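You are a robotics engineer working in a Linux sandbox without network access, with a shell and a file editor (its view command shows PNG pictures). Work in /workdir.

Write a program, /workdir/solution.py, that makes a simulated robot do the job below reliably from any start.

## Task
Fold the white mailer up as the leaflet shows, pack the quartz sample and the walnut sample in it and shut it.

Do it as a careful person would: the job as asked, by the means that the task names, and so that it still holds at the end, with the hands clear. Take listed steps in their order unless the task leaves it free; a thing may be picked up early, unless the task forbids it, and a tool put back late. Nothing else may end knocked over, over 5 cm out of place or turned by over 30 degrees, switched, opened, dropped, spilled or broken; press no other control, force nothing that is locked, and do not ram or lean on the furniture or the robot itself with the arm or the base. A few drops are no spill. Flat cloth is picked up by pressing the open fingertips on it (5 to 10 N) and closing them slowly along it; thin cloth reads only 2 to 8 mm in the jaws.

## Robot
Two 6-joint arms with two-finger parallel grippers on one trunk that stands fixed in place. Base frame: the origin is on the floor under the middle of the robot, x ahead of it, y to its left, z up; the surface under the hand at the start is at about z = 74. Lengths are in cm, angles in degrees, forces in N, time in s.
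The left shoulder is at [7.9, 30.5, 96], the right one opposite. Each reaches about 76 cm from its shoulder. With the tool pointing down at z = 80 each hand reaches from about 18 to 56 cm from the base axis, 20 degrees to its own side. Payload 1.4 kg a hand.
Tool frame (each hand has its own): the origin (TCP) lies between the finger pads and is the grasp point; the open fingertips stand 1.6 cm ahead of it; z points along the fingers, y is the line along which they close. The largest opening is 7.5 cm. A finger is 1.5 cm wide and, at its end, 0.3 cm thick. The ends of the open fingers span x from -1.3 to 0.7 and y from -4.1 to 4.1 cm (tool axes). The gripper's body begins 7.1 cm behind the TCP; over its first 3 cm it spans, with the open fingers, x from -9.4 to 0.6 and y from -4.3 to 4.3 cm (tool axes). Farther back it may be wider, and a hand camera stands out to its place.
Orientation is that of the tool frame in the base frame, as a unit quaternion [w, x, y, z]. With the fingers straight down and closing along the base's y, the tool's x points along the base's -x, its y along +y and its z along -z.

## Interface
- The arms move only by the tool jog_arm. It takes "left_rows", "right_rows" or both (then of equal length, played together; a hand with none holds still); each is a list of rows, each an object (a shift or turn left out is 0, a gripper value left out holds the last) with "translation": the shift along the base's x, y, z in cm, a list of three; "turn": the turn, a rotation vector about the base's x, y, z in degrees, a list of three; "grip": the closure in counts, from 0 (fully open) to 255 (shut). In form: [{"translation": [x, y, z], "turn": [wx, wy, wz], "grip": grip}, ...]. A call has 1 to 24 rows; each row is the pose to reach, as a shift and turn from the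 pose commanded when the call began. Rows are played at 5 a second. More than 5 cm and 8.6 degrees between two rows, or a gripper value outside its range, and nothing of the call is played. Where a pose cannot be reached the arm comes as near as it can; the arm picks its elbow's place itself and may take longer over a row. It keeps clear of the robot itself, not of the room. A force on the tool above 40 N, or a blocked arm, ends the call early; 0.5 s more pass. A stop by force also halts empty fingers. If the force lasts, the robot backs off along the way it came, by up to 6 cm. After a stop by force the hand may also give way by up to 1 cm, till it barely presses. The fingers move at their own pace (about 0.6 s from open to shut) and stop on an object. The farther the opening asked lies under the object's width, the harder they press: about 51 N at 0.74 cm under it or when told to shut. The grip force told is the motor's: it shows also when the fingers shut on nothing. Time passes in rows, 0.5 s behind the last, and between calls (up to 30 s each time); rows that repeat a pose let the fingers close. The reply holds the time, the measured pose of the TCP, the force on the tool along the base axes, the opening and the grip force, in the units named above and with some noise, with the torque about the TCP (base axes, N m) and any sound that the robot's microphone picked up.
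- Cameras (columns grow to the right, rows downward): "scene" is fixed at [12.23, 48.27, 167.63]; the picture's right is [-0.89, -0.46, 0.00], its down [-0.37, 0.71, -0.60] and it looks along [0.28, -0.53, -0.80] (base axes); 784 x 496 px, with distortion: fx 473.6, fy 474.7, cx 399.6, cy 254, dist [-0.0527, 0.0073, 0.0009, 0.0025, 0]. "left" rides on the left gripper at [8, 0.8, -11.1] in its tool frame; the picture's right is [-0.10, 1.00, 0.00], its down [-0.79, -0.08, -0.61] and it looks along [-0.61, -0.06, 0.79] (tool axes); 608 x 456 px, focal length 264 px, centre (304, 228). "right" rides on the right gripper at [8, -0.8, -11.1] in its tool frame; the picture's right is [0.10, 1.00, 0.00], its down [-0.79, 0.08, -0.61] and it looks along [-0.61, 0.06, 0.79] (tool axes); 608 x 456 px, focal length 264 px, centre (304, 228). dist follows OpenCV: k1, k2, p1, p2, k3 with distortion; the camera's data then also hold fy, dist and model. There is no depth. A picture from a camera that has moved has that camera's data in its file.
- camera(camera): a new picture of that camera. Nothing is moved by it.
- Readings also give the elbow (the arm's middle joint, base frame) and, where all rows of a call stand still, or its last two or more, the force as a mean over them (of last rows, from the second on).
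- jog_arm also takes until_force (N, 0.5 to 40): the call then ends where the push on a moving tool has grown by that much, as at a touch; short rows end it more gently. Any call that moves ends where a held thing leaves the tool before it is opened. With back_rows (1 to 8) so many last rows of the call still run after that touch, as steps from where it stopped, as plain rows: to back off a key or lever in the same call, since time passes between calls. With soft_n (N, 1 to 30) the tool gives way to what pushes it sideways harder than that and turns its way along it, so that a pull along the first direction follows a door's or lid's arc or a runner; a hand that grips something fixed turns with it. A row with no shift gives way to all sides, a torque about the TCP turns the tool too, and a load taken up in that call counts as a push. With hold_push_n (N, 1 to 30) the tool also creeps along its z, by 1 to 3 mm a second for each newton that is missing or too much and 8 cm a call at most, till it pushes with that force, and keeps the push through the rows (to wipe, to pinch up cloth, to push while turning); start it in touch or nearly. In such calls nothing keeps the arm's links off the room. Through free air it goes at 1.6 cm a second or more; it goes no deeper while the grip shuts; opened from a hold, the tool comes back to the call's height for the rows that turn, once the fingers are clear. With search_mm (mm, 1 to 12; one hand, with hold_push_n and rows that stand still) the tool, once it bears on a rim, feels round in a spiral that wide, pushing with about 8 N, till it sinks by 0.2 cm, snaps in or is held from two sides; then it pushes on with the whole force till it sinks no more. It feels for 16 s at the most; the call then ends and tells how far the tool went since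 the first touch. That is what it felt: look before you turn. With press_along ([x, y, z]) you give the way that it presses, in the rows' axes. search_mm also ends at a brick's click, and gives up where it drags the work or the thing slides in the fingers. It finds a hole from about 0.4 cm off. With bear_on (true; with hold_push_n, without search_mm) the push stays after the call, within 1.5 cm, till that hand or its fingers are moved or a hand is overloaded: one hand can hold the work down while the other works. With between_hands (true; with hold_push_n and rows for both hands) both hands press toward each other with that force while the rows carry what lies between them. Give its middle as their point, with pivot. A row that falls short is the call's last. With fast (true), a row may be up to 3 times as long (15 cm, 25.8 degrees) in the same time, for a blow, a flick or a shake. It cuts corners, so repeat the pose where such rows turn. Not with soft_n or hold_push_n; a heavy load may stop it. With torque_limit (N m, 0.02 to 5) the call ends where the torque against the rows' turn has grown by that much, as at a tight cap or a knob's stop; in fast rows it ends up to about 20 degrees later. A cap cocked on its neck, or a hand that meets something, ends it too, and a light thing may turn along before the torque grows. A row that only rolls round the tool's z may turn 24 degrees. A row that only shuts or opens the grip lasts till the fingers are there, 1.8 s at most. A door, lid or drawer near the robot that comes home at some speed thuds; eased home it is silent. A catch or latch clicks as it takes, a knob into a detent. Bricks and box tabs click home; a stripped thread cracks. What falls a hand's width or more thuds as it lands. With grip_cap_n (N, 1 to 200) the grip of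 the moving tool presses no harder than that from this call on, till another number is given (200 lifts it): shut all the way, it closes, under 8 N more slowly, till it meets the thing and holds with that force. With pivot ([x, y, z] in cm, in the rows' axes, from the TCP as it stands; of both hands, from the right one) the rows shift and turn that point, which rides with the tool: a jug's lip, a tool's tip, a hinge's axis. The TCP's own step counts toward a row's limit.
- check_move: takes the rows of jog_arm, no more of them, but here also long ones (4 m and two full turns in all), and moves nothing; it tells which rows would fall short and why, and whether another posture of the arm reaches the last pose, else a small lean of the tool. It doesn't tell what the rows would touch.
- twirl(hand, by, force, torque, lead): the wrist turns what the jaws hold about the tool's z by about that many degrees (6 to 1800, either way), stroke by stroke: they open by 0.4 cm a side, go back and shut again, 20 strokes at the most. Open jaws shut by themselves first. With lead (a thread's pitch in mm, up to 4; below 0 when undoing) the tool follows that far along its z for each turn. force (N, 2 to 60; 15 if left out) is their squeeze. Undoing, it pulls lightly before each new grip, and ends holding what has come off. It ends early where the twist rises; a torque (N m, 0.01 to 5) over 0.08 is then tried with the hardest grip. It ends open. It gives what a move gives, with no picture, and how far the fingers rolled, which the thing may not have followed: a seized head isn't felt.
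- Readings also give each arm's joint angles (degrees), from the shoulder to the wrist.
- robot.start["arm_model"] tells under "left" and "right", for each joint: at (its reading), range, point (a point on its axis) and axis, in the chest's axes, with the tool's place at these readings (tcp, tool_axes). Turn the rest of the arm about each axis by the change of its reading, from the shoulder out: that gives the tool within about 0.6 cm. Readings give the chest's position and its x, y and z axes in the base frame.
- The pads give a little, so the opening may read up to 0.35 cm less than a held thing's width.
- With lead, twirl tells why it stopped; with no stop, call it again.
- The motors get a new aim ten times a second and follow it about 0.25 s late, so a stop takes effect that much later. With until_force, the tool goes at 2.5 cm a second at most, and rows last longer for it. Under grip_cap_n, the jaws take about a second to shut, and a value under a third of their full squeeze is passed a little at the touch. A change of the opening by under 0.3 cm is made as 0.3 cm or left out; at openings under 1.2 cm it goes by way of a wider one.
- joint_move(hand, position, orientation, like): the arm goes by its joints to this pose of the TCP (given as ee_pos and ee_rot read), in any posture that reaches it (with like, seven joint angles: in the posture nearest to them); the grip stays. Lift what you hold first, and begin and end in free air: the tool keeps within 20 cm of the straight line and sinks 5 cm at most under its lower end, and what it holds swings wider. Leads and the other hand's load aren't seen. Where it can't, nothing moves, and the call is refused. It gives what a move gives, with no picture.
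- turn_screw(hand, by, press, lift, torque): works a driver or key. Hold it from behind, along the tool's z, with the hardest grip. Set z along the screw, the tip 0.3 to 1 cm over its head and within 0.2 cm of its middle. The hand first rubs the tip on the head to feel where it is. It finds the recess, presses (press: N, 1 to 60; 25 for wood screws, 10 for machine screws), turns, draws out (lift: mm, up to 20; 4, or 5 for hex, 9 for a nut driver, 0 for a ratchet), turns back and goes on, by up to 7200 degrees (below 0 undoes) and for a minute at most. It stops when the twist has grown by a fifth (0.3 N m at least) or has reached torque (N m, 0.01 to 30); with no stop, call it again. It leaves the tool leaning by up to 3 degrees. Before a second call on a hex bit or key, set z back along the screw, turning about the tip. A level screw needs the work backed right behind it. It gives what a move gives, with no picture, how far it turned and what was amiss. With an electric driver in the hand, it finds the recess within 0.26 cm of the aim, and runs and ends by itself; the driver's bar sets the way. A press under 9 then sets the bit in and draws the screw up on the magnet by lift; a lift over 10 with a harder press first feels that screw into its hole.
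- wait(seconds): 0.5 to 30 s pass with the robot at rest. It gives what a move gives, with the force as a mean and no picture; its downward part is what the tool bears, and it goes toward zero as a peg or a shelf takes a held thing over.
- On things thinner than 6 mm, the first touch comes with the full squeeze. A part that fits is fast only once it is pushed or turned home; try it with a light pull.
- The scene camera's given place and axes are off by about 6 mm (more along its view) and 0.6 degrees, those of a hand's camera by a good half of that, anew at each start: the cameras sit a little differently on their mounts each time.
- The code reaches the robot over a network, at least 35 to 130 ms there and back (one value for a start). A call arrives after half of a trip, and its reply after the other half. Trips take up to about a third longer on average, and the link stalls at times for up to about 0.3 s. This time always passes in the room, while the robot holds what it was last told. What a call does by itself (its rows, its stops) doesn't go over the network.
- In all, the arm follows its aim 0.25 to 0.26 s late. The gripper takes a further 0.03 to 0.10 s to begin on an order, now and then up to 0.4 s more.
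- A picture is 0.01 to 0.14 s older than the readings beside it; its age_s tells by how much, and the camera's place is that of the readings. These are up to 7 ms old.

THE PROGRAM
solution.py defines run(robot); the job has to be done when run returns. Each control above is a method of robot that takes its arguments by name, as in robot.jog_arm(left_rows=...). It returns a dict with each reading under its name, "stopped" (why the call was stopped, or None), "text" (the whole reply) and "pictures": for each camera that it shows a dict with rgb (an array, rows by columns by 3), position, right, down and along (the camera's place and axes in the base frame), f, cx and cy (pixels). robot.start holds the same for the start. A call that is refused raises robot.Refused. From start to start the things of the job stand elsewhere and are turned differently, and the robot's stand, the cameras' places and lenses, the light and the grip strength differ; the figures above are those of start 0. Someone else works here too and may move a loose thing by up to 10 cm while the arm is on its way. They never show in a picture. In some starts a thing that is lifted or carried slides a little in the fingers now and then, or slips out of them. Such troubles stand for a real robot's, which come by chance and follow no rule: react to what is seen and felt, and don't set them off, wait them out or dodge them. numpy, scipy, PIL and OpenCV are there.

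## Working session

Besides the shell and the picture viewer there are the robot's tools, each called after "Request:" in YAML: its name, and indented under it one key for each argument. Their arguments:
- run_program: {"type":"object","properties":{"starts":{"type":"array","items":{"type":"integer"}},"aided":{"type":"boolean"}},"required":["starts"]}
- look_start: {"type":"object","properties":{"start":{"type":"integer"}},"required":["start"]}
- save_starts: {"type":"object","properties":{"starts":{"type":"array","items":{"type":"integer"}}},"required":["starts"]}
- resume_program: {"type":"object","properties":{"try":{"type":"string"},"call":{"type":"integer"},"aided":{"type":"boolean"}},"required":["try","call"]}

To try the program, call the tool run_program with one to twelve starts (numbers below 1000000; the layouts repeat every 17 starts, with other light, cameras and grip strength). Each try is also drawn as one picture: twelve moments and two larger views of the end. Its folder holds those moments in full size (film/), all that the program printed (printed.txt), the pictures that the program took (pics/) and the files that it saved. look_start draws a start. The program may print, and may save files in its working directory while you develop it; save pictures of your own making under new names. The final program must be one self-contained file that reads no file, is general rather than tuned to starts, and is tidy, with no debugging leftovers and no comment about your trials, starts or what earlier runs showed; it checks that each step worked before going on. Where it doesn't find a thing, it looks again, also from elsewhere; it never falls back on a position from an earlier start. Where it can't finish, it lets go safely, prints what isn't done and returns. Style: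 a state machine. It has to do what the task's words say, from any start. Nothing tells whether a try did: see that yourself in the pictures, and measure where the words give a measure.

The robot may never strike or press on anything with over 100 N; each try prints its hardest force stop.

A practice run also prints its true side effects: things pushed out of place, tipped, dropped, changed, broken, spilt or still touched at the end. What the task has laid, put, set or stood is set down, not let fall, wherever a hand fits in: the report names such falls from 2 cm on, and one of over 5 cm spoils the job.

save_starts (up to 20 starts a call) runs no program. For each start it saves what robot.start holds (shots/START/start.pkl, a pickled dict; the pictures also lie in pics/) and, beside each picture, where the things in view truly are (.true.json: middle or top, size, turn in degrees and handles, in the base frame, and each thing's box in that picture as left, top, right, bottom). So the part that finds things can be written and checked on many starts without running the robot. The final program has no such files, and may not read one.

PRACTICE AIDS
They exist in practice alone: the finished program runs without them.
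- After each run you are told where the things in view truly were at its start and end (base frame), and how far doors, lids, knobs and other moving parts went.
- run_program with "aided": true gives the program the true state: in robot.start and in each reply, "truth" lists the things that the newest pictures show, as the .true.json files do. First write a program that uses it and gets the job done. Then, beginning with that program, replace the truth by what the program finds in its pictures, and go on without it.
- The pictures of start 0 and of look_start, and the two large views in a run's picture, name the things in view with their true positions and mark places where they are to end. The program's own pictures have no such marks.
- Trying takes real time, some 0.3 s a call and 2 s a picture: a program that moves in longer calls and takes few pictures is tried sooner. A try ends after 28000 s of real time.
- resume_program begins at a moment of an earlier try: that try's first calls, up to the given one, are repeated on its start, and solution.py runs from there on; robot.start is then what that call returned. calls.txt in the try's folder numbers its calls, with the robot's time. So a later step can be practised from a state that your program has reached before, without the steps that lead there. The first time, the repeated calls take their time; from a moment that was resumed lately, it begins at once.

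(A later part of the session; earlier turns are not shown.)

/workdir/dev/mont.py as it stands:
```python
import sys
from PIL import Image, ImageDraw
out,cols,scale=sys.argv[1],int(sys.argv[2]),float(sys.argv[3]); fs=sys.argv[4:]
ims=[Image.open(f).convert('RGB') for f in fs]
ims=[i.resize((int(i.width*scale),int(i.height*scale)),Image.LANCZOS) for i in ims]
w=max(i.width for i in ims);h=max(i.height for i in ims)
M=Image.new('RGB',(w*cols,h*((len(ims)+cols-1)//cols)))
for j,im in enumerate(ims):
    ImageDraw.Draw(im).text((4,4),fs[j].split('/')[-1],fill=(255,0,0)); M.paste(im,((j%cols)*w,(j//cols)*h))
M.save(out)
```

```bash
cd /workdir && diff -r keep/src_v3 src; cat src/50_rig.py
```

```text
diff -r keep/src_v3/50_rig.py src/50_rig.py
3a4
> SHORTFALL = re.compile(r'(\w+) hand out of reach.*?row (\d+).*?short by ([\d.]+) cm and ([\d.]+)')
98a100
>             commands[hand] = extra + commands[hand]
100c102
<             arguments[hand + '_rows'] = [self.as_row(hand, *aim) for aim in zip(extra + commands[hand], widths)]
---
>             arguments[hand + '_rows'] = [self.as_row(hand, *aim) for aim in zip(commands[hand], widths)]
104c106
<         cut_short = bool(stopped) or any('reach' in key for key in self.reply)
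---
>         shortfalls = SHORTFALL.findall(self.reply['text'])
107a110,111
>         if shortfalls:
>             self.fall_short(commands, shortfalls)
109c113
<             if 'now the measured one' in stopped or cut_short and hand in rows:
---
>             if 'now the measured one' in stopped or stopped and hand in rows:
115c119,130
<         return not cut_short
---
>         return not (stopped or shortfalls)
> 
>     def fall_short(self, commands, shortfalls):
>         """A row that is out of reach is the call's last: the commands stay there, less what a hand has missed it by."""
>         last = min(int(row) for _, row, _, _ in shortfalls)
>         misses = {hand: (float(distance), float(angle)) for hand, _, distance, angle in shortfalls}
>         for hand, rows in commands.items():
>             aim, reading = rows[min(last, len(rows)) - 1], self.reading(hand)
>             shares = np.minimum(1, misses.get(hand, (0, 0)) / np.maximum(apart(aim, reading), 1e-6))
>             shift, turn = (between(aim, reading, share) for share in shares)
>             self.command[hand] = pose(shift[:3, 3], turn[:3, :3])
>             self.target[hand] = self.arm(hand).tool(solve_joints(SHOULDER[hand], self.command[hand]))
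diff -r keep/src_v3/60_job.py src/60_job.py
70a71
>         self.overbends = iter((2.5, 5.5, 8))
diff -r keep/src_v3/65_drag.py src/65_drag.py
4c4
< CREEP = 1.15
---
> CREEP, GIVE = 1.15, 2.5
12c12,14
<         goal = Mailer.lying(self.edge + 11.7, np.interp(self.edge, (21, 22, 32), (18, 14, 11)), 181)
---
>         inset, y, yaw = (np.interp(self.edge, (21, 22, 32), by_edge)
>                          for by_edge in ((12, 11.7, 11.7), (17, 14, 11), (177, 181, 181)))
>         goal = Mailer.lying(self.edge + inset, y, yaw)
14c16
<         for _ in range(12):
---
>         for slack in [0.5] * 2 + [1] * 10:
21c23
<             if abs(goal.centre[0] - self.mailer.centre[0]) < 1.1 and abs(shift[1]) < 2.5 and abs(turn) < 5:
---
>             if (np.abs([goal.centre[0] - self.mailer.centre[0], shift[1], turn]) < slack * np.array([1.1, 2.5, 5])).all():
39c41,42
<             for lean in (12, 25, 40):
---
>             onward = (tips[-1] - tips[-2]) / max(1e-6, np.linalg.norm(tips[-1] - tips[-2]))
>             for roll, lean in itertools.product((0, 55), (12, 25, 40)):
43c46
<                     axes = leaning(toward - 25 * OWN_SIDE[hand], lean, toward)
---
>                     axes = leaning(toward - 25 * OWN_SIDE[hand], lean, toward - roll * OWN_SIDE[hand])
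46c49
<                 plans.append((min(2.0, inside, self.merit(hand, path)), path))
---
>                 plans.append((min(2.0, inside, self.merit(hand, [*path, moved(path[-1], GIVE * onward)])), path))
diff -r keep/src_v3/80_lid.py src/80_lid.py
133,134c133,135
<         self.lead_tuck(jaws, [start, start, (52, 82, 4.2, 2.0), (52, 100, 4.2, 1.8), (50, 110, 4.2, 1.2), (52, 110, 4.2, 0),
<                               (60, 109, 3.7, 0), (68, 105, 3.2, 0.1)])
---
>         more = next(self.overbends, 5.5)
>         self.lead_tuck(jaws, [start, start, (52, 82, 4.2, 2.0), (52, 100, 4.2, 1.8), (50, 110 + more, 4.2, 1.2),
>                               (52, 110 + more, 4.2, 0), (60, 109 + more, 3.7, 0), (68, 105, 3.2, 0.1)])
# ------------------------------------------------------------------ moving

SHUT, OPEN = 0.0, 7.5
SHORTFALL = re.compile(r'(\w+) hand out of reach.*?row (\d+).*?short by ([\d.]+) cm and ([\d.]+)')


class Setback(Exception):
    """A step did not go as it should."""


def quaternion_axes(quaternion):
    w, *vector = unit(quaternion)
    size = np.linalg.norm(vector)
    return rotation(np.array(vector) / (size + 1e-12) * math.degrees(2 * math.atan2(size, w)))


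class Rig:
    """Moves the hands to true poses, whatever their readings' errors, and takes pictures."""

    def __init__(self, robot):
        self.robot = robot
        self.reply = robot.start
        self.calibration = Calibration()
        self.command = {hand: self.reading(hand) for hand in HANDS}
        self.target = {hand: self.tool(hand) for hand in HANDS}
        self.jaws = {hand: OPEN for hand in HANDS}
        self.holding = set()
        self.heard = []
        self.woods = {camera: [wood_blueness(robot.start['pictures'][camera]['rgb'])] for camera in CAMERAS}

    def recalibrate(self, calibration):
        self.calibration = calibration
        self.target = {hand: self.tool(hand) for hand in HANDS}

    def arm(self, hand):
        return self.calibration.arms[hand]

    def reading(self, hand):
        return pose(self.reply[hand + '_ee_pos'], quaternion_axes(self.reply[hand + '_ee_rot']))

    def joints(self, hand):
        return solve_joints(SHOULDER[hand], self.reading(hand))

    def tool(self, hand):
        return self.arm(hand).tool(self.joints(hand))

    def strain(self, hand):
        """How far the fingertips are told to go beyond where they are."""
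        return carry(self.target[hand], TIP) - carry(self.tool(hand), TIP)

    def opening(self, hand):
        return self.reply[hand + '_opening']

    def force(self, hand):
        return np.array(self.reply[hand + '_contact_force'], float)

    def as_command(self, hand, tool):
        return link_frames(SHOULDER[hand], self.arm(hand).joints(tool))[6]

    def as_row(self, hand, command, opening):
        start = self.command[hand]
        return {'translation': (command[:3, 3] - start[:3, 3]).tolist(),
                'turn': rotation_vector(command[:3, :3] @ start[:3, :3].T).tolist(),
                'grip': int(round(255 * (1 - opening / OPEN)))}

    def reachable(self, hand, path):
        """How many poses of a path the robot would take a hand through before it falls short."""
        rows = [self.as_row(hand, self.as_command(hand, tool), self.jaws[hand]) for tool in path]
        short = re.search(r'would fall short: rows? (\d+)', self.robot.check_move(**{hand + '_rows': rows})['text'])
        return int(short[1]) - 1 if short else len(path)

    def move(self, paths, jaws=None, step=3.0, turn=7.5, rest=0, **options):
        """Take the hands through their lists of poses together; False if that was cut short.

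        jaws gives for a hand its opening, or one for each pose."""
        jaws = jaws or {}
        paths = {hand: [self.target[hand]] for hand in jaws if hand not in paths} | paths
        count = max(map(len, paths.values()))
        paths = {hand: [self.target[hand], *path] + path[-1:] * (count - len(path)) for hand, path in paths.items()}
        widths = {hand: np.broadcast_to(jaws.get(hand, self.jaws[hand]), count) for hand in paths}
        rows = {hand: [] for hand in paths}
        for k in range(count):
            gaps = np.array([apart(path[k], path[k + 1]) for path in paths.values()])
            parts = max(1, math.ceil((gaps / (step, turn)).max() - 1e-3))
            for hand, path in paths.items():
                before = widths[hand][max(k - 1, 0)]
                rows[hand] += [(between(path[k], path[k + 1], share), before + share * (widths[hand][k] - before))
                               for share in np.arange(1, parts + 1) / parts]
        rows = {hand: row + row[-1:] * rest for hand, row in rows.items()}
        total = len(next(iter(rows.values())))
        return all(self.jog({hand: row[k:k + 22] for hand, row in rows.items()}, options) for k in range(0, total, 22))

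    def jog(self, rows, options):
        commands = {hand: [self.as_command(hand, tool) for tool, _ in row] for hand, row in rows.items()}
        lead = max((np.array(apart(self.command[h], commands[h][0])) / (4.9, 8.4)).max() for h in rows)
        arguments = {}
        for hand, row in rows.items():
            start = self.command[hand]
            extra = [between(start, commands[hand][0], k / math.ceil(lead)) for k in range(1, math.ceil(lead))]
            commands[hand] = extra + commands[hand]
            widths = [row[0][1]] * len(extra) + [width for _, width in row]
            arguments[hand + '_rows'] = [self.as_row(hand, *aim) for aim in zip(commands[hand], widths)]
        self.reply = self.robot.jog_arm(**arguments, **options)
        self.heard += re.findall(r'\w+', self.reply.get('heard', ''))
        stopped = self.reply['stopped'] or ''
        shortfalls = SHORTFALL.findall(self.reply['text'])
        idle = {hand: [(self.target[hand], self.jaws[hand])] for hand in HANDS if hand not in rows}
        for hand, row in rows.items():
            self.command[hand], (self.target[hand], self.jaws[hand]) = commands[hand][-1], row[-1]
        if shortfalls:
            self.fall_short(commands, shortfalls)
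        for hand in HANDS:
            if 'now the measured one' in stopped or stopped and hand in rows:
                self.command[hand], self.target[hand] = self.reading(hand), self.tool(hand)
        brushed = re.search(r'row (\d+) \((\w+) hand\): the held thing left', stopped)
        if brushed and brushed[2] not in self.holding:
            done = max(0, int(brushed[1]) - 1 - len(extra))
            return (not idle or self.jog(idle, {})) and self.jog({hand: row[done:] for hand, row in rows.items()}, options)
        return not (stopped or shortfalls)

    def fall_short(self, commands, shortfalls):
        """A row that is out of reach is the call's last: the commands stay there, less what a hand has missed it by."""
        last = min(int(row) for _, row, _, _ in shortfalls)
        misses = {hand: (float(distance), float(angle)) for hand, _, distance, angle in shortfalls}
        for hand, rows in commands.items():
            aim, reading = rows[min(last, len(rows)) - 1], self.reading(hand)
            shares = np.minimum(1, misses.get(hand, (0, 0)) / np.maximum(apart(aim, reading), 1e-6))
            shift, turn = (between(aim, reading, share) for share in shares)
            self.command[hand] = pose(shift[:3, 3], turn[:3, :3])
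            self.target[hand] = self.arm(hand).tool(solve_joints(SHOULDER[hand], self.command[hand]))

    def wait(self, seconds):
        self.reply = self.robot.wait(seconds=seconds)

    def look(self, camera):
        return self.view(camera, self.robot.camera(camera=camera)['pictures'][camera])

    def view(self, camera, picture):
        joints, openings = ({hand: read(hand) for hand in HANDS} for read in (self.joints, self.opening))
        self.woods[camera].append(wood_blueness(picture['rgb']))
        return View(camera, picture, joints, openings, np.percentile(self.woods[camera], 35)).place(self.calibration)
```

```bash
cd /workdir && cat src/60_job.py | head -150; cat dev/strokes.py; python dev/strokes.py 'runs/073_*' 5 | head -120
```

```text
# ------------------------------------------------------------------ the job

EYE, SIGHT = np.array([8, 0, -11.1]), unit((-0.36, 0, 0.93))
BEARINGS = ((90, 110, 70, 130, 160), (150, 170, 130), (55, 70, 40))


def leaning(toward, lean, camera):
    """The tool's axes with its wrist leaning toward one heading and its camera on the side of another."""
    c, s = cos_sin(lean)
    return axes_from(-c * Z - s * heading(toward), heading(camera))


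def toward_shoulder(hand, point):
    return math.degrees(math.atan2(*(SHOULDER[hand][:3, 3] - point)[1::-1]))


def moved(tool, shift):
    return pose(tool[:3, 3] + shift, tool[:3, :3])


def raised(tool, height):
    return moved(tool, height * Z)


def withdrawn(tool, distance):
    return tool @ pose(-distance * Z)


class Stance:
    """Poses of a hand, given in the mailer's frame, mirrored in x if asked, with heights above its underside."""

    def __init__(self, mailer, mirror=1):
        self.origin = carry(mailer.frame, -Z * CARD / 2)
        self.axes = mailer.frame[:3, :3] * (mirror, 1, 1)

    def point(self, place):
        return self.origin + self.axes @ place

    def local(self, point):
        return self.axes.T @ (point - self.origin)

    def hand(self, tip, lean=(0, 0), camera=180):
        """The fingertips at tip, the wrist leaning toward +x and +y by lean, the camera on the side of that heading."""
        axes = axes_from(-self.axes @ [*np.tan(np.radians(lean)), 1], self.axes @ heading(camera))
        return pose(self.point(tip) - axes @ TIP, axes)


def by_finger(tool, opening, side):
    """The pose of open jaws whose finger toward side stands where the tool's shut fingers stood."""
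    return tool @ pose(-np.sign(tool[:3, 1] @ side) * opening / 2 * Y)


def behind(angle, radius, gap=0.45):
    """Where, across a crease and above the bench, a fingertip pushes its flap to this angle."""
    c, s = cos_sin(angle)
    return radius * c + gap * s, CARD / 2 + radius * s - gap * c


class Worker:
    """What is known of the bench, and the motions and looks that all steps share."""

    def __init__(self, robot):
        self.rig = Rig(robot)
        self.mailer = None
        self.edge = None
        self.clutter = distance_map(GRID[..., 0] > 57)
        self.samples = {}
        self.packed = []
        self.locked = set()
        self.exacting = False
        self.overbends = iter((2.5, 5.5, 8))
        self.lookouts = itertools.cycle([[(38, 40), (40, 14)], [(32, 44), (46, 28)], [(44, 44), (32, 24)]])
        self.holding = self.rig.holding

    def room(self, hand, mailer=None):
        rig, mate = self.rig, other(hand)
        return Room(rig.arm(hand), rig.opening(hand), rig.arm(mate).balls(rig.joints(mate), rig.opening(mate)),
                    mailer or self.mailer, self.samples.values(), self.clutter)

    def merit(self, hand, path, mailer=None, fingers=False):
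        """How roomy a list of poses is, for the joints and for the arm; the fingers count only if asked."""
        postures = [self.rig.arm(hand).joints(tool) for tool in path]
        return min(min(map(joint_margin, postures)) / 4, self.room(hand, mailer).clearance(postures, fingers).min())

    def go(self, hand, tool, opening=None):
        """Bring a hand to a pose by a clear way."""
        rig, room = self.rig, self.room(hand)
        opening = rig.jaws[hand] if opening is None else opening
        room.opening = max(room.opening, opening)
        goal = room.arm.joints(tool)
        way = joint_margin(goal) > 0 and (room.way(rig.joints(hand), goal, 2.0) or room.way(rig.joints(hand), goal, 0.8))
        if not way:
            raise Setback(f'the {hand} hand finds no clear way')
        path = [room.arm.tool(joints) for a, b in zip(way, way[1:])
                for joints in np.linspace(a, b, int(joint_span(a, b) / 6) + 2)[1:]]
        self.move({hand: path}, {hand: opening}, step=4, rest=1)

    def move(self, paths, jaws=None, **options):
        if not self.rig.move(paths, jaws, **options):
            raise Setback('a move was cut short')

    def grip_on(self, hand, panel='front'):
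        """For a hand that pinches a panel, the function that gives its pose for each state of the mailer."""
        grip = inverse(self.mailer.frames()[panel]) @ self.rig.tool(hand)
        grip = pose(grip[:3, 3] * (1, 1, 0), axes_from(grip[:3, 2] * (1, 1, 0), grip[:3, 0] * (1, 1, 0)))
        return lambda mailer, angle: mailer.folded({panel: angle}).frames()[panel] @ grip

    def bear_down(self, hand, tool, newtons):
        """Aim a hand deeper and deeper below a pose till it presses that hard; the depth that this took."""
        self.move({hand: [tool]}, rest=2)
        friction = min(4.0, self.rig.force(hand)[2])
        for depth in np.arange(0.4, 1.5, 0.2):
            if not self.rig.move({hand: [raised(tool, -depth)]}, rest=2) or self.rig.force(hand)[2] - friction > newtons - 2:
                break
        return depth

    def feel_down(self, hand):
        """Lower a hand till it touches something; the height of its fingertips above the bench."""
        def height():
            return carry(self.rig.tool(hand), TIP)[2] - BENCH
        self.rig.move({hand: [raised(self.rig.tool(hand), -height())]}, step=0.4, until_force=9)
        return height()

    def let_go(self, hand, opening=3.0, distance=5.0):
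        self.holding.discard(hand)
        self.move({}, {hand: opening}, rest=2)
        self.move({hand: [withdrawn(self.rig.target[hand], distance)]}, step=1.5)

    def park(self, hand):
        side = OWN_SIDE[hand]
        self.go(hand, pose((26, side * 44, 94), leaning(0, 0, 180 + side * 35)))

    def overlook(self, hand, point, opening=None, bearings=BEARINGS[0]):
        """Hold a hand above its side of the bench, its camera toward a point."""
        side, tools = OWN_SIDE[hand], []
        for lean, bearing, far in itertools.product((15, 25, 5, 38, 50), bearings, (34, 30, 38)):
            axes = leaning(side * bearing, lean, side * bearing)
            tools.append(pose(point - far * axes @ SIGHT - axes @ EYE, axes))
        tools = [tool for tool in tools if self.rig.arm(hand).joints(tool)[2] > BENT_ELBOW] or tools
        self.go(hand, max(tools, key=lambda tool: min(2.5, self.merit(hand, [tool], fingers=True))), opening)

    def look(self):
        return [self.rig.look(camera) for camera in CAMERAS]

    def survey(self, creases=None, hands=HANDS):
        """Observe the mailer with the free hands held above it, if need be from other sides."""
        for bearings, span in zip(BEARINGS, (10, 14, 30)):
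            for hand in hands:
                if hand not in self.holding:
                    self.overlook(hand, self.mailer.centre + 3 * Z, bearings=bearings)
import sys,re,glob
for p in sorted(glob.glob(sys.argv[1])):
    t=open(p+'/out.txt').read()
    if '*drag_blank' not in t: continue
    t=t[t.index('*drag_blank'):]; t=t[:t.index('*take_front')] if '*take_front' in t else t
    o=[]
    for part in t.split('pressed:')[1:]:
        L=[l for l in part.splitlines() if 'short [' in l]
        if not L: continue
        a=re.search(r'\[([-\d.]+), ([-\d.]+), [\d.]+\] y([-\d.]+)',part); b=re.search(r': \[([-\d.]+), ([-\d.]+), [\d.]+\] y([-\d.]+)',L[-1])
        F0=re.findall(r'F\[\S+ \S+ (\S+)\]',part.splitlines()[0]); F=re.findall(r'F\[\S+ \S+ (\S+)\]',L[-1])
        o.append(f"{b[1]},{b[2]},{float(b[3])%360:.0f} L{F0[0]}>{F[0]} R{F0[1]}>{F[1]}")
    print(p.split('/')[-1],len(o),' | '.join(o[-int(sys.argv[2]):]))
073_start340001 6 34.5,7.7,247 L15>11 R7>6 | 38.6,9.6,207 L18>7 R7>0 | 39.0,10.6,188 L14>7 R6>6 | 31.8,15.9,181 L11>11 R8>7 | 31.3,16.5,179 L16>9 R9>9
073_start340002 23 31.9,17.6,173 L17>7 R14>13 | 31.8,17.6,174 L20>8 R15>14 | 31.8,17.6,174 L20>8 R11>15 | 31.8,17.5,174 L18>8 R16>17 | 31.7,17.5,174 L22>8 R13>15
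073_start425001 4 33.6,5.7,287 L6>6 R16>2 | 34.5,8.3,241 L22>9 R7>6 | 36.4,11.4,192 L22>11 R8>5 | 31.2,16.0,181 L13>10 R9>6
073_start425002 4 42.1,10.0,127 L10>12 R7>8 | 41.7,12.9,164 L10>5 R12>8 | 32.7,17.6,172 L9>7 R10>9 | 31.4,17.3,175 L18>8 R11>11
073_start425007 2 38.7,10.1,179 L6>5 R20>4 | 35.9,13.3,181 L9>6 R13>16
073_start425010 4 33.8,4.3,233 L8>6 R20>1 | 36.9,9.6,210 L22>23 R11>7 | 38.5,11.0,185 L15>10 R7>4 | 31.6,16.2,180 L11>9 R7>6
073_start425011 2 33.0,9.4,182 L10>5 R20>2 | 31.3,15.4,179 L16>8 R10>10
073_start425014 6 33.4,3.3,284 L8>8 R12>6 | 34.7,7.0,245 L14>6 R8>5 | 36.2,10.1,200 L19>9 R6>7 | 31.9,14.5,186 L14>5 R6>7 | 31.1,15.7,182 L16>11 R8>4
073_start425018 5 34.0,5.3,289 L8>8 R15>4 | 34.5,8.0,245 L22>11 R6>6 | 36.5,10.9,196 L23>9 R6>9 | 31.4,15.4,183 L16>6 R7>6 | 31.0,15.9,180 L18>14 R8>9
073_start425019 8 32.9,17.5,171 L14>4 R10>12 | 32.2,17.5,172 L13>7 R11>10 | 31.8,17.5,173 L12>7 R8>11 | 31.6,17.4,174 L14>6 R10>11 | 31.3,17.4,175 L16>6 R11>9
```

```bash
cd /workdir && grep -n "pressed\|short \[" runs/073_start340002/out.txt | sed -n 1,60p | cut -c1-330; cat dev/dbg2.py | head -70
```

```text
30:[98 t=196] pressed: [53.5, 13.6, 74.2] y126.0 t0  | l s[-0.1 -0 -0.4] F[-3 -0 9] o0.0 | r s[0.3 -0 -0.5] F[-2 -1 7] o0.0
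31:[99 t=199] short [array([-2.81, -0.138, -0]), array([-2.54, -1.37, -0])]: [45.8, 11.0, 74.1] y126.0 t0  | l s[-2.8 -0.1 -0.6] F[4 2 7] o0.0 | r s[-2.5 -1.4 -0.5] F[4 0 9] o0.0
32:[100 t=201] short [array([-0.35, 0.414, -0]), array([-0.277, -0.505, -0])]: [43.7, 10.5, 74.1] y127.0 t0  | l s[-3.2 0.3 -0.5] F[6 2 10] o0.0 | r s[-2.8 -1.9 -0.5] F[5 2 9] o0.0
35:[109 t=219] pressed: [43.7, 10.5, 74.2] y127.0 t0  | l s[-0.1 0 -0.5] F[-4 1 7] o0.0 | r s[0.3 -0.1 -0.4] F[-2 -3 18] o0.0
36:[110 t=222] short [array([-2.19, 0.0553, -0]), array([2.19, 0.115, -0])]: [43.7, 12.3, 74.2] y152.0 t0  | l s[-2.2 0.1 -0.6] F[2 1 5] o0.0 | r s[2.2 0.1 -0.4] F[-5 -1 8] o0.0
37:[111 t=224] short [array([-0.146, 0.357, -0]), array([-0.228, -0.252, -0])]: [43.4, 13.0, 74.2] y158.0 t0  | l s[-2.3 0.4 -0.6] F[3 -1 5] o0.0 | r s[2 -0.1 -0.4] F[-4 -0 8] o0.0
40:[120 t=242] pressed: [43.4, 13.0, 74.2] y158.0 t0  | l s[-0.1 -0 -0.4] F[-1 -0 8] o0.0 | r s[0.2 0.1 -0.4] F[-2 -2 9] o0.0
41:[121 t=246] short [array([-2.69, 0.489, -0]), array([-2.16, 0.356, -0])]: [37.6, 16.6, 74.2] y164.0 t0  | l s[-2.7 0.5 -0.6] F[4 -2 6] o0.0 | r s[-2.2 0.4 -0.5] F[4 -3 12] o0.0
42:[122 t=248] short [array([0.0584, -0.099, -0]), array([-0.113, -0.547, -0])]: [35.7, 17.4, 74.2] y164.0 t0  | l s[-2.6 0.4 -0.6] F[3 -0 6] o0.0 | r s[-2.3 -0.2 -0.5] F[5 -2 11] o0.0
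45:[131 t=265] pressed: [35.7, 17.4, 74.2] y164.0 t0  | l s[0.1 0.1 -0.4] F[-2 -1 16] o0.0 | r s[0.1 0 -0.4] F[0 0 13] o0.0
46:[132 t=267] short [array([-2.83, 0.226, -0]), array([-0.599, -0.293, -0])]: [35.2, 17.5, 74.2] y166.0 t0  | l s[-2.8 0.2 -0.6] F[3 -0 5] o0.0 | r s[-0.6 -0.3 -0.5] F[3 -1 14] o0.0
47:[133 t=269] short [array([-0.00729, -0.0681, -0]), array([-0.509, -0.308, -0])]: [35.0, 17.5, 74.2] y166.0 t0  | l s[-2.8 0.2 -0.6] F[4 -1 4] o0.0 | r s[-1.1 -0.6 -0.5] F[2 -0 12] o0.0
50:[142 t=286] pressed: [35.0, 17.5, 74.2] y166.0 t0  | l s[-0.1 -0.1 -0.4] F[-2 -1 16] o0.0 | r s[0.2 0 -0.4] F[-1 -1 10] o0.0
51:[143 t=288] short [array([-3.13, 0.375, -0]), array([-0.377, -0.403, -0])]: [34.7, 17.6, 74.2] y167.0 t0  | l s[-3.1 0.4 -0.6] F[4 -1 6] o0.0 | r s[-0.4 -0.4 -0.5] F[1 0 14] o0.0
52:[144 t=290] short [array([0.112, -0.0705, -0]), array([-0.302, -0.387, -0])]: [34.6, 17.6, 74.2] y167.0 t0  | l s[-3 0.3 -0.6] F[4 0 5] o0.0 | r s[-0.7 -0.8 -0.5] F[3 0 15] o0.0
55:[153 t=306] pressed: [34.6, 17.6, 74.2] y167.0 t0  | l s[0.1 -0.1 -0.4] F[-4 -1 18] o0.0 | r s[0.3 0 -0.4] F[-1 -2 12] o0.0
56:[154 t=307] short [array([-2.96, 0.373, -0]), array([-0.268, -0.308, -0])]: [34.3, 17.6, 74.2] y168.0 t0  | l s[-3 0.4 -0.6] F[4 -0 6] o0.0 | r s[-0.3 -0.3 -0.5] F[1 0 14] o0.0
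57:[155 t=309] short [array([0.455, -0.0919, -0]), array([-0.228, -0.281, -0])]: [33.9, 17.7, 74.2] y169.0 t0  | l s[-2.5 0.3 -0.6] F[4 0 4] o0.0 | r s[-0.5 -0.6 -0.5] F[2 0 14] o0.0
60:[164 t=325] pressed: [33.9, 17.7, 74.2] y169.0 t0  | l s[0 0.1 -0.5] F[-3 1 11] o0.0 | r s[0.2 0.1 -0.5] F[1 -1 10] o0.0
61:[165 t=327] short [array([-2.08, 0.186, -0]), array([-0.245, -0.337, -0])]: [33.7, 17.7, 74.2] y169.0 t0  | l s[-2.1 0.2 -0.6] F[4 -0 4] o0.0 | r s[-0.2 -0.3 -0.5] F[1 -1 10] o0.0
62:[166 t=328] short [array([0.0203, 0.0335, -0]), array([-0.223, -0.307, -0])]: [33.5, 17.7, 74.2] y170.0 t0  | l s[-2.1 0.2 -0.6] F[3 -0 4] o0.0 | r s[-0.5 -0.6 -0.5] F[1 1 13] o0.0
65:[175 t=344] pressed: [33.5, 17.7, 74.2] y170.0 t0  | l s[0.1 -0 -0.5] F[-3 -0 13] o0.0 | r s[0.3 0 -0.4] F[-2 -2 13] o0.0
66:[176 t=346] short [array([-2.55, 0.17, -0]), array([-0.151, -0.39, -0])]: [33.4, 17.7, 74.2] y170.0 t0  | l s[-2.5 0.2 -0.6] F[5 -0 5] o0.0 | r s[-0.2 -0.4 -0.5] F[1 1 12] o0.0
67:[177 t=348] short [array([0.0605, -0.0169, -0]), array([-0.194, -0.31, -0])]: [33.2, 17.7, 74.2] y170.0 t0  | l s[-2.5 0.2 -0.6] F[4 0 4] o0.0 | r s[-0.3 -0.7 -0.5] F[2 1 14] o0.0
70:[186 t=364] pressed: [33.2, 17.7, 74.2] y170.0 t0  | l s[0.1 -0.1 -0.5] F[-5 0 17] o0.0 | r s[0.3 0 -0.4] F[-2 -2 15] o0.0
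71:[187 t=365] short [array([-2.56, 0.0998, -0]), array([-0.0922, -0.445, -0])]: [33.1, 17.7, 74.2] y170.0 t0  | l s[-2.6 0.1 -0.6] F[4 0 4] o0.0 | r s[-0.1 -0.4 -0.4] F[2 1 13] o0.0
72:[188 t=367] short [array([-0.202, -0.0734, -0]), array([-0.165, -0.376, -0])]: [33.0, 17.7, 74.2] y171.0 t0  | l s[-2.8 0 -0.6] F[4 1 5] o0.0 | r s[-0.3 -0.8 -0.5] F[0 2 11] o0.0
75:[197 t=385] pressed: [33.0, 17.7, 74.2] y171.0 t0  | l s[-0 -0.1 -0.4] F[-2 1 15] o0.0 | r s[0.1 0.1 -0.4] F[0 -1 14] o0.0
76:[198 t=387] short [array([-3.37, -0.0213, -0]), array([-0.165, -0.361, -0])]: [33.0, 17.7, 74.2] y171.0 t0  | l s[-3.4 -0 -0.5] F[5 2 7] o0.0 | r s[-0.2 -0.4 -0.4] F[2 0 15] o0.0
77:[199 t=389] short [array([-0.522, 0.192, -0]), array([-0.226, -0.197, -0])]: [32.8, 17.7, 74.2] y171.0 t0  | l s[-3.9 0.2 -0.6] F[6 1 8] o0.0 | r s[-0.4 -0.6 -0.4] F[1 1 15] o0.0
80:[208 t=409] pressed: [32.8, 17.7, 74.2] y171.0 t0  | l s[0.1 0.1 -0.4] F[-3 1 18] o0.0 | r s[0.1 -0 -0.5] F[0 -0 10] o0.0
81:[209 t=410] short [array([-3.05, 0.0124, -0]), array([-0.204, -0.484, -0])]: [32.8, 17.7, 74.2] y171.0 t0  | l s[-3 0 -0.6] F[6 3 10] o0.0 | r s[-0.2 -0.5 -0.5] F[1 1 14] o0.0
82:[210 t=412] short [array([-0.708, 0.0439, -0]), array([-0.206, -0.37, -0])]: [32.7, 17.7, 74.2] y171.0 t0  | l s[-3.8 0.1 -0.6] F[5 0 8] o0.0 | r s[-0.4 -0.9 -0.5] F[1 2 12] o0.0
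83:[211 t=414] short [array([0.0454, 0.0578, -0]), array([-0.227, -0.329, -0])]: [32.7, 17.7, 74.2] y172.0 t0  | l s[-3.7 0.1 -0.5] F[6 0 9] o0.0 | r s[-0.6 -1.2 -0.4] F[2 2 14] o0.0
86:[220 t=434] pressed: [32.7, 17.7, 74.2] y172.0 t0  | l s[-0 0 -0.4] F[-3 1 17] o0.0 | r s[0.2 0 -0.4] F[-2 -1 14] o0.0
87:[221 t=435] short [array([-2.93, -0.00333, -0]), array([-0.0876, -0.362, -0])]: [32.7, 17.7, 74.2] y172.0 t0  | l s[-2.9 -0 -0.5] F[4 2 12] o0.0 | r s[-0.1 -0.4 -0.4] F[1 1 16] o0.0
88:[222 t=437] short [array([-0.878, 0.0888, -0]), array([-0.0801, -0.33, -0])]: [32.6, 17.7, 74.2] y172.0 t0  | l s[-3.8 0.1 -0.6] F[5 0 7] o0.0 | r s[-0.2 -0.7 -0.4] F[0 1 15] o0.0
89:[223 t=438] short [array([0.0139, 0.0809, -0]), array([-0.114, -0.304, -0])]: [32.5, 17.7, 74.2] y172.0 t0  | l s[-3.8 0.2 -0.5] F[5 0 9] o0.0 | r s[-0.3 -1 -0.4] F[1 1 14] o0.0
98:[240 t=472] pressed: [32.5, 17.7, 74.2] y172.0 t0  | l s[-0.1 0.1 -0.5] F[-2 1 14] o0.0 | r s[0.1 0 -0.4] F[-2 -3 14] o0.0
99:[241 t=474] short [array([-2.91, -0.0566, -0]), array([-0.251, -0.366, -0])]: [32.5, 17.7, 74.2] y172.0 t0  | l s[-2.9 -0.1 -0.5] F[4 2 14] o0.0 | r s[-0.3 -0.4 -0.4] F[2 0 16] o0.0
100:[242 t=476] short [array([-1.08, 0.137, -0]), array([-0.183, -0.369, -0])]: [32.5, 17.6, 74.2] y172.0 t0  | l s[-4 0.1 -0.5] F[6 1 8] o0.0 | r s[-0.4 -0.7 -0.4] F[2 1 14] o0.0
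101:[243 t=477] short [array([0.0652, 0.0747, -0]), array([-0.207, -0.256, -0])]: [32.4, 17.6, 74.2] y172.0 t0  | l s[-3.9 0.2 -0.5] F[5 0 7] o0.0 | r s[-0.6 -1 -0.4] F[1 1 14] o0.0
104:[252 t=497] pressed: [32.4, 17.6, 74.2] y172.0 t0  | l s[0.1 -0 -0.5] F[-0 1 17] o0.0 | r s[0.2 0 -0.5] F[-1 -1 11] o0.0
105:[253 t=499] short [array([-2.55, -0.0581, -0]), array([-0.0947, -0.336, -0])]: [32.4, 17.6, 74.2] y172.0 t0  | l s[-2.6 -0.1 -0.5] F[4 2 12] o0.0 | r s[-0.1 -0.3 -0.4] F[2 1 14] o0.0
106:[254 t=500] short [array([-0.895, 0.0413, -0]), array([-0.0992, -0.273, -0])]: [32.3, 17.6, 74.2] y172.0 t0  | l s[-3.4 -0 -0.6] F[5 0 6] o0.0 | r s[-0.2 -0.6 -0.4] F[1 2 13] o0.0
107:[255 t=502] short [array([-0.0694, 0.0555, -0]), array([-0.107, -0.252, -0])]: [32.3, 17.6, 74.2] y172.0 t0  | l s[-3.5 0 -0.6] F[4 0 7] o0.0 | r s[-0.3 -0.9 -0.5] F[1 2 13] o0.0
110:[264 t=521] pressed: [32.3, 17.6, 74.2] y172.0 t0  | l s[0.1 -0.1 -0.4] F[-3 0 19] o0.0 | r s[0.3 0.1 -0.4] F[-2 -2 15] o0.0
111:[265 t=523] short [array([-2.43, -0.0644, -0]), array([-0.0537, -0.284, -0])]: [32.3, 17.6, 74.2] y172.0 t0  | l s[-2.4 -0.1 -0.5] F[3 2 16] o0.0 | r s[-0.1 -0.3 -0.4] F[1 0 14] o0.0
112:[266 t=525] short [array([-1.31, 0.0418, -0]), array([-0.0535, -0.251, -0])]: [32.3, 17.6, 74.2] y172.0 t0  | l s[-3.7 -0 -0.5] F[6 1 9] o0.0 | r s[-0.1 -0.5 -0.4] F[1 1 13] o0.0
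113:[267 t=526] short [array([-0.256, 0.0801, -0]), array([-0.0343, -0.21, -0])]: [32.3, 17.6, 74.2] y172.0 t0  | l s[-4 0.1 -0.4] F[7 1 9] o0.0 | r s[-0.1 -0.7 -0.4] F[1 0 15] o0.0
116:[276 t=546] pressed: [32.3, 17.6, 74.2] y172.0 t0  | l s[-0.1 0.1 -0.4] F[-3 1 20] o0.0 | r s[0.1 0.1 -0.4] F[-3 -2 11] o0.0
117:[277 t=547] short [array([-2.45, -0.018, -0]), array([-0.0756, -0.359, -0])]: [32.3, 17.6, 74.2] y172.0 t0  | l s[-2.5 -0 -0.5] F[3 2 11] o0.0 | r s[-0.1 -0.4 -0.4] F[1 -0 14] o0.0
118:[278 t=549] short [array([-1.28, 0.0796, -0]), array([-0.124, -0.242, -0])]: [32.3, 17.6, 74.2] y173.0 t0  | l s[-3.7 0.1 -0.6] F[5 1 8] o0.0 | r s[-0.2 -0.6 -0.4] F[0 -0 15] o0.0
119:[279 t=551] short [array([-0.125, 0.0992, -0]), array([-0.13, -0.225, -0])]: [32.2, 17.6, 74.2] y173.0 t0  | l s[-3.9 0.2 -0.5] F[6 -0 9] o0.0 | r s[-0.3 -0.8 -0.4] F[-1 0 14] o0.0
122:[288 t=570] pressed: [32.2, 17.6, 74.2] y173.0 t0  | l s[-0.1 -0 -0.4] F[-2 1 17] o0.0 | r s[0.2 -0.1 -0.4] F[-0 -1 13] o0.0
123:[289 t=572] short [array([-2.4, -0.0798, -0]), array([-0.0504, -0.482, -0])]: [32.2, 17.6, 74.2] y173.0 t0  | l s[-2.4 -0.1 -0.5] F[2 2 16] o0.0 | r s[-0.1 -0.5 -0.4] F[1 2 16] o0.0
124:[290 t=574] short [array([-1.35, 0.0362, -0]), array([-0.0803, -0.436, -0])]: [32.2, 17.6, 74.2] y173.0 t0  | l s[-3.7 -0 -0.5] F[5 0 8] o0.0 | r s[-0.1 -0.9 -0.5] F[0 3 13] o0.0
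125:[291 t=575] short [array([-0.0271, 0.074, -0]), array([-0.0643, -0.356, -0])]: [32.2, 17.6, 74.2] y173.0 t0  | l s[-3.8 0 -0.5] F[4 0 8] o0.0 | r s[-0.2 -1.3 -0.5] F[1 2 14] o0.0
128:[300 t=595] pressed: [32.2, 17.6, 74.2] y173.0 t0  | l s[-0 0 -0.4] F[-2 1 19] o0.0 | r s[0.1 0 -0.4] F[-2 -2 15] o0.0
129:[301 t=596] short [array([-2.29, -0.00125, -0]), array([-0.161, -0.266, -0])]: [32.2, 17.6, 74.2] y173.0 t0  | l s[-2.3 -0 -0.5] F[2 2 16] o0.0 | r s[-0.2 -0.3 -0.4] F[0 0 16] o0.0
# ---- dev only
import pickle, time
T0 = time.time()
LOG = []; OUT = []; HIDE = False
KNOWN = ('stopped','text','time_s','pictures','truth','chest position','chest axes','taken','stops so far')
def out(*a):
    OUT.append(' '.join(str(x) for x in a)); open('out.txt', 'w').write('\n'.join(OUT) + '\n')
np.set_printoptions(suppress=True, precision=2, linewidth=220, formatter={'float_kind': lambda v: f'{v:.3g}'})
def packed(r):
    r = dict(r); r['pictures'] = {c: {**p, 'rgb': cv2.imencode('.jpg', p['rgb'], [cv2.IMWRITE_JPEG_QUALITY, 97])[1]} for c, p in (r.get('pictures') or {}).items()}
    return r
class Spy:
    def __init__(s, robot): s.r = robot; s.start = robot.start; s.Refused = robot.Refused; s.n = 0; s.truth = {t['name']: t for t in robot.start.get('truth') or []}; s.fresh = set(s.truth); s.t = 0; s.rig = None; s.job = None
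    def __getattr__(s, name):
        def f(**k):
            before = s.job.snapshot() if s.job else None
            r = getattr(s.r, name)(**k); s.n += 1; s.t = r.get('time_s', s.t)
            if r.get('truth') is not None: s.fresh = {t['name'] for t in r['truth']}; s.truth.update({t['name']: t for t in r['truth']})
            LOG.append(dict(kind=name, n=s.n, args={a: b for a, b in k.items() if not a.endswith('rows')}, reply=packed(r), rows={a: b[-1] for a, b in k.items() if a.endswith('rows')}, before=before))
            if name not in ('camera', 'check_move'):
                extra = {a: b for a, b in r.items() if a not in KNOWN and not any(a.endswith(e) for e in ('ee_pos','ee_rot','contact_force','moment','opening','grasp_force','joint angles','elbow','mean force',"tool's z of"))}
                if extra or r.get('stopped'): out('   !', s.n, (r.get('stopped') or '')[:90], str({a: b for a, b in extra.items() if not a.startswith('stopped')})[:200])
            return r
        return f
TN = {'front wall':'front','back wall':'back','lid':'lid','tuck flap':'tuck'}
for _w, _t in (('right','+'),('left','-')):
    TN.update({f'{_w} front ear':'front ear'+_t, f'{_w} back ear':'back ear'+_t, f'{_w} outer wall':'outer'+_t, f'{_w} wall top':'rim'+_t, f'{_w} inner wall':'inner'+_t, f'{_w} lid wing':'wing'+_t})
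def short(n): return ''.join(w[0] for w in n[:-1].split()) + n[-1] if n[-1] in '+-' else n
def true_angles(T): return {TN[n[13:]]: t['now'] for n, t in T.items() if 'now' in t and n[13:] in TN}
def true_mailer(T):
    m = T['white mailer']; return Mailer.lying(*m['centre'][:2], m['yaw'], true_angles(T))
def show(g, tag='', hands=()):
    s = g.robot; m = s.truth.get('white mailer'); txt = ''
    if m: txt = f"{m['centre']} y{m['yaw']} t{m['tilt']}{'' if 'white mailer' in s.fresh else '?'} " + ' '.join(f"{short(TN[n[13:]])}={t['now']:.0f}{'' if n in s.fresh else '?'}" for n, t in s.truth.items() if 'now' in t and abs(t['now']) > 1.5 and not (TN[n[13:]][:3] not in ('lid', 'tuc', 'win') and HIDE and abs(t['now'] - 90) < 4.5))
    for h in hands: txt += f" | {h[0]} s{g.strain(h).round(1)} F{g.force(h).round()} o{g.opening(h)}"
    out(f'[{s.n} t={s.t:.0f}' + (f' w{(time.time() - T0) / 60:.1f}' if tag[0] == '*' else '') + f'] {tag}: {txt}')
def dev_run(robot, main):
    spy = Spy(robot); LOG.append(dict(kind='start', n=0, reply=dict(robot.start)))
    try: main(spy)
    finally: pickle.dump(LOG, open('log.pkl', 'wb'))
```

```bash
cd /workdir && python dev/strokes.py 'runs/070_*' 4; python dev/strokes.py 'runs/067_*' 4 | head; ls runs/073_start340002 runs/073_start340002/film; cat src/45_room.py | head -80
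```

```text
070_start170001 4 33.0,6.0,286 L4>6 R12>4 | 34.7,8.7,238 L17>10 R6>5 | 37.2,11.3,187 L19>8 R6>8 | 30.6,17.6,183 L10>9 R6>6
070_start170002 4 42.3,10.1,127 L9>10 R6>7 | 40.4,12.8,168 L7>9 R11>5 | 32.4,18.0,177 L10>8 R7>8 | 31.0,18.1,180 L18>5 R8>9
070_start170005 5 35.2,7.4,248 L20>10 R5>6 | 38.4,9.5,204 L25>8 R7>5 | 36.0,12.0,190 L16>8 R8>5 | 35.2,13.1,185 L15>13 R8>11
070_start170006 4 34.6,9.2,240 L6>7 R17>3 | 36.9,11.1,194 L19>9 R4>6 | 35.9,12.7,186 L12>8 R10>6 | 35.5,13.3,184 L16>12 R10>12
070_start170010 3 33.9,5.2,232 L10>7 R22>2 | 37.3,11.6,183 L16>11 R6>6 | 31.0,17.6,182 L12>10 R8>10
070_start255001 4 33.1,5.9,286 L6>7 R13>3 | 34.6,8.5,239 L23>12 R5>5 | 36.8,11.3,189 L23>8 R5>6 | 30.7,17.3,183 L15>8 R6>6
070_start255002 4 41.8,9.8,126 L11>10 R6>6 | 40.0,12.3,168 L9>11 R12>8 | 31.9,17.9,178 L12>9 R7>12 | 31.0,17.9,180 L17>6 R8>10
070_start255003 2 36.2,10.9,183 L7>7 R9>12 | 35.5,13.0,181 L15>10 R10>14
070_start255010 3 33.7,4.7,234 L6>12 R27>7 | 37.4,11.5,184 L16>10 R8>7 | 31.0,17.7,182 L11>10 R7>10
070_start255011 2 33.1,11.3,180 L9>6 R15>18 | 31.0,17.4,180 L19>8 R8>10
070_start255014 5 33.1,6.1,272 L11>8 R9>6 | 35.2,9.7,224 L12>7 R8>5 | 38.0,11.4,189 L14>12 R8>6 | 30.5,17.5,184 L11>5 R8>8
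070_start255015 4 33.4,7.2,269 L8>10 R8>13 | 35.4,9.6,221 L14>8 R8>6 | 37.7,11.4,188 L17>11 R7>6 | 35.7,13.5,181 L13>9 R11>10
067_start205 0 
067_start210 0 
067_start217 0 
067_start218 0 
067_start219 0 
067_start220 0 
067_start221 0 
067_start224 0 
067_start225 0 
067_start228 0 
runs/073_start340002:
calls.txt
film
film.png
log.pkl
out.txt
pics
printed.txt
solution.py
state0.txt
state232.txt
state369.txt
state393.txt
state408.txt
state66.txt
state90.txt

runs/073_start340002/film:
00_0s.png
01_52s.png
02_127s.png
03_186s.png
04_269s.png
05_395s.png
06_449s.png
07_535s.png
08_633s.png
09_728s.png
10_791s.png
11_795s.png
# ------------------------------------------------------------------ keeping clear

def slab_distance(points, frame, outline, thickness):
    """About how far points are from a convex slab that lies round the x-y plane of its frame."""
    local = carry(inverse(frame), points)
    normals, bounds = half_planes(outline)
    beside = (local @ normals.T - bounds).max(-1)
    return np.hypot(np.maximum(beside, 0), np.maximum(np.abs(local[..., 2]) - thickness / 2, 0))


class Room:
    """What one arm has to keep clear of: bench, robot, mailer, samples and whatever else stands about."""

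    def __init__(self, arm, opening, other_arm, mailer, samples, clutter):
        self.arm, self.opening, self.other_arm, self.clutter = arm, opening, other_arm, clutter
        self.slabs = [(frame, SAMPLE_OUTLINE, SAMPLE[2]) for frame in samples]
        if mailer:
            self.slabs += [(frame, PANELS[name].outline, CARD) for name, frame in mailer.frames().items()]

    def clearance(self, postures, fingers=True):
        """For each set of joint angles the least gap round the arm, with or without its fingers."""
        balls = np.array([self.arm.balls(joints, self.opening) for joints in postures])
        deck = np.linalg.norm(np.maximum(np.maximum(ROBOT_DECK[0] - balls, balls - ROBOT_DECK[1]), 0), axis=-1)
        squares = (balls ** 2).sum(-1)[..., None] + (self.other_arm ** 2).sum(-1) - 2 * balls @ self.other_arm.T
        arm = (np.sqrt(np.maximum(squares, 0)) - BALL_RADIUS).min(-1)
        gaps = [balls[..., 2] - BENCH, deck - 1, arm - 2, map_value(self.clutter, balls)]
        gaps += [slab_distance(balls, *slab) for slab in self.slabs]
        return (np.min(gaps, 0) - BALL_RADIUS)[:, fingers | (BALL_SIDE == 0)].min(1)

    def passes(self, a, b, ends, gap):
        """Whether the straight way between two postures is clear; less will do close to the whole way's ends."""
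        postures = np.linspace(a, b, int(joint_span(a, b) / 2) + 2)
        needed = np.min([np.minimum(gap, own - 0.3 + np.abs(postures - end).max(1) / 12) for end, own in ends], 0)
        return bool((self.clearance(postures) >= needed).all())

    def way(self, start, goal, gap):
        """Postures that lead from start to goal clear of everything, or None."""
        ends = list(zip((start, goal), self.clearance([start, goal])))
        if self.passes(start, goal, ends, gap):
            return [start, goal]
        random = np.random.default_rng(0)
        trees = ([[start]], [[goal]])
        for attempt in range(400):
            tree, other = trees[attempt % 2], trees[1 - attempt % 2]
            branch = tree[random.integers(len(tree))]
            tool = self.arm.tool(branch[-1])
            tool[:3, 3] += (Z * random.uniform(0, 1) - tool[:3, 2] * random.uniform(0, 1)) * random.uniform(3, 14)
            stray = random.normal(size=6) * (5, 5, 3, 12, 12, 20) * min(1.0, attempt / 40)
            posture = self.arm.joints(shifted_in_place(tool, stray))
            if joint_margin(posture) < 4 or not self.passes(branch[-1], posture, ends, gap):
                continue
            tree.append(branch + [posture])
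            for rest in sorted(other, key=lambda b: joint_span(posture, b[-1]))[:3]:
                if self.passes(posture, rest[-1], ends, gap):
                    way = tree[-1] + rest[::-1]
                    return self.shortened(way[::-1] if attempt % 2 else way, ends, gap)
        return None

    def shortened(self, way, ends, gap):
        for k in range(len(way) - 2, 0, -1):
            if self.passes(way[k - 1], way[k + 1], ends, gap):
                del way[k]
        return way


def joint_span(a, b):
    return float((np.abs(a - b) * (1.5, 1.5, 1.3, 1, 0.8, 0.5)).max())


def shifted_in_place(tool, six):
    return pose(tool[:3, 3] + six[:3], rotation(six[3:]) @ tool[:3, :3])
```

```bash
cd /workdir && grep -n "ROBOT_DECK" src/*.py | head -3; grep -n "^FLOOR_X\|^FLOOR_Y\|^WALL\|^CARD\|^BENCH" src/*.py; sed -n 1,60p src/30_mailer.py; python dev/mont.py pics/a.png 2 1 runs/073_start340002/film/07_535s.png runs/073_start340002/film/08_633s.png
```

```text
src/20_arm.py:6:ROBOT_DECK = (np.array([-20, -45, 81.0]), np.array([15.7, 45, 86.0]))
src/40_see.py:129:    near, far = np.sort([(corner - eye) / (points - eye + 1e-9) for corner in (ROBOT_DECK[0] - 0.5, ROBOT_DECK[1] + 0.5)], 0)
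src/42_find.py:98:    rows = np.flatnonzero((xs > ROBOT_DECK[1][0] + 1) & (xs < 42))
src/10_geo.py:16:BENCH = 74.0
src/30_mailer.py:4:CARD = 0.3
src/30_mailer.py:5:FLOOR_X, FLOOR_Y = 9.85, 5.66
src/30_mailer.py:7:WALL = 6.3
src/85_run.py:3:WALLS, TOP = ('back', 'front'), ('lid', 'tuck')
# ------------------------------------------------------------------ the mailer
# Its frame: x to the right, y from the front wall to the lid, z up from the middle of the floor's thickness.

CARD = 0.3
FLOOR_X, FLOOR_Y = 9.85, 5.66
EAR_X, WING_X = 9.49, 8.75
WALL = 6.3
SIDES = {1: '+', -1: '-'}


def mirrored(points, sx, sy=1):
    return [(sx * x, sy * y) for x, y in points]


def both_halves(points):
    return points + mirrored(points, -1)[::-1]


def half_planes(outline):
    """The outward normal of each side of a convex outline, and how far along it that side lies."""
    out = np.cross(np.roll(outline, -1, 0) - outline, Z)
    out *= (np.sign(((outline - outline.mean(0)) * out).sum(1)) / np.linalg.norm(out, axis=1))[:, None]
    return out, (outline * out).sum(1)


class Panel:
    """A panel of the flat blank: the crease that joins it to its parent, its outline and its cut edges."""

    def __init__(self, parent, crease, outward, outline, cuts=()):
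        self.parent = parent
        self.crease = np.array([*crease, 0.0])
        self.outward = np.array([*outward, 0.0])
        self.axis = np.cross(self.outward, Z)
        self.outline = np.array([(x, y, 0.0) for x, y in outline])
        self.middle = self.outline.mean(0)
        self.normals, self.bounds = half_planes(self.outline)
        self.cuts = [np.array([(x, y, 0.0) for x, y in line]) for line in cuts]


def make_panels():
    ear = [(EAR_X, 5.98), (14.4, 5.98), (14.8, 6.4), (14.8, 10.2), (12.25, 11.62), (EAR_X, 11.8)]
    wing = [(WING_X, 12.15), (9.5, 12.2), (10.5, 12.65), (11.5, 13.3), (12.5, 14.4), (14.17, 16.9), (14.17, 20.45),
            (WING_X, 22.35)]
    tuck = both_halves([(8.3, 22.9), (8.3, 26.32), (7.98, 27.52), (7.1, 28.4), (5.9, 28.72)])
    panels = {
        'floor': Panel(None, (0, 0), (0, 1), both_halves([(FLOOR_X, -FLOOR_Y), (FLOOR_X, FLOOR_Y)]),
                       [mirrored([(9.0, 1.8), (9.0, 4.15)], sx, sy) for sx in SIDES for sy in SIDES]),
        'front': Panel('floor', (0, -FLOOR_Y), (0, -1), both_halves([(9.6, -FLOOR_Y), (9.6, -12.0)]),
                       [mirrored([(1.3, -12.0), (9.4, -12.0)], s) for s in SIDES]),
        'back': Panel('floor', (0, FLOOR_Y), (0, 1), both_halves([(9.6, FLOOR_Y), (9.6, 11.95)])),
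        'lid': Panel('back', (0, 11.95), (0, 1), both_halves([(WING_X, 11.95), (WING_X, 22.9)])),
        'tuck': Panel('lid', (0, 22.9), (0, 1), tuck, [tuck]),
    }
    for s, tag in SIDES.items():
        def strip(parent, x0, y0, x1, y1, more=()):
            edges = [[(x0, y0), (x1, y1)], *more]
            return Panel(parent, (s * x0, 0), (s, 0), mirrored([(x0, -y0), (x1, -y1), (x1, y1), (x0, y0)], s),
                         [mirrored(edge, s, sy) for edge in edges for sy in SIDES])

        def flap(parent, x, outline):
```

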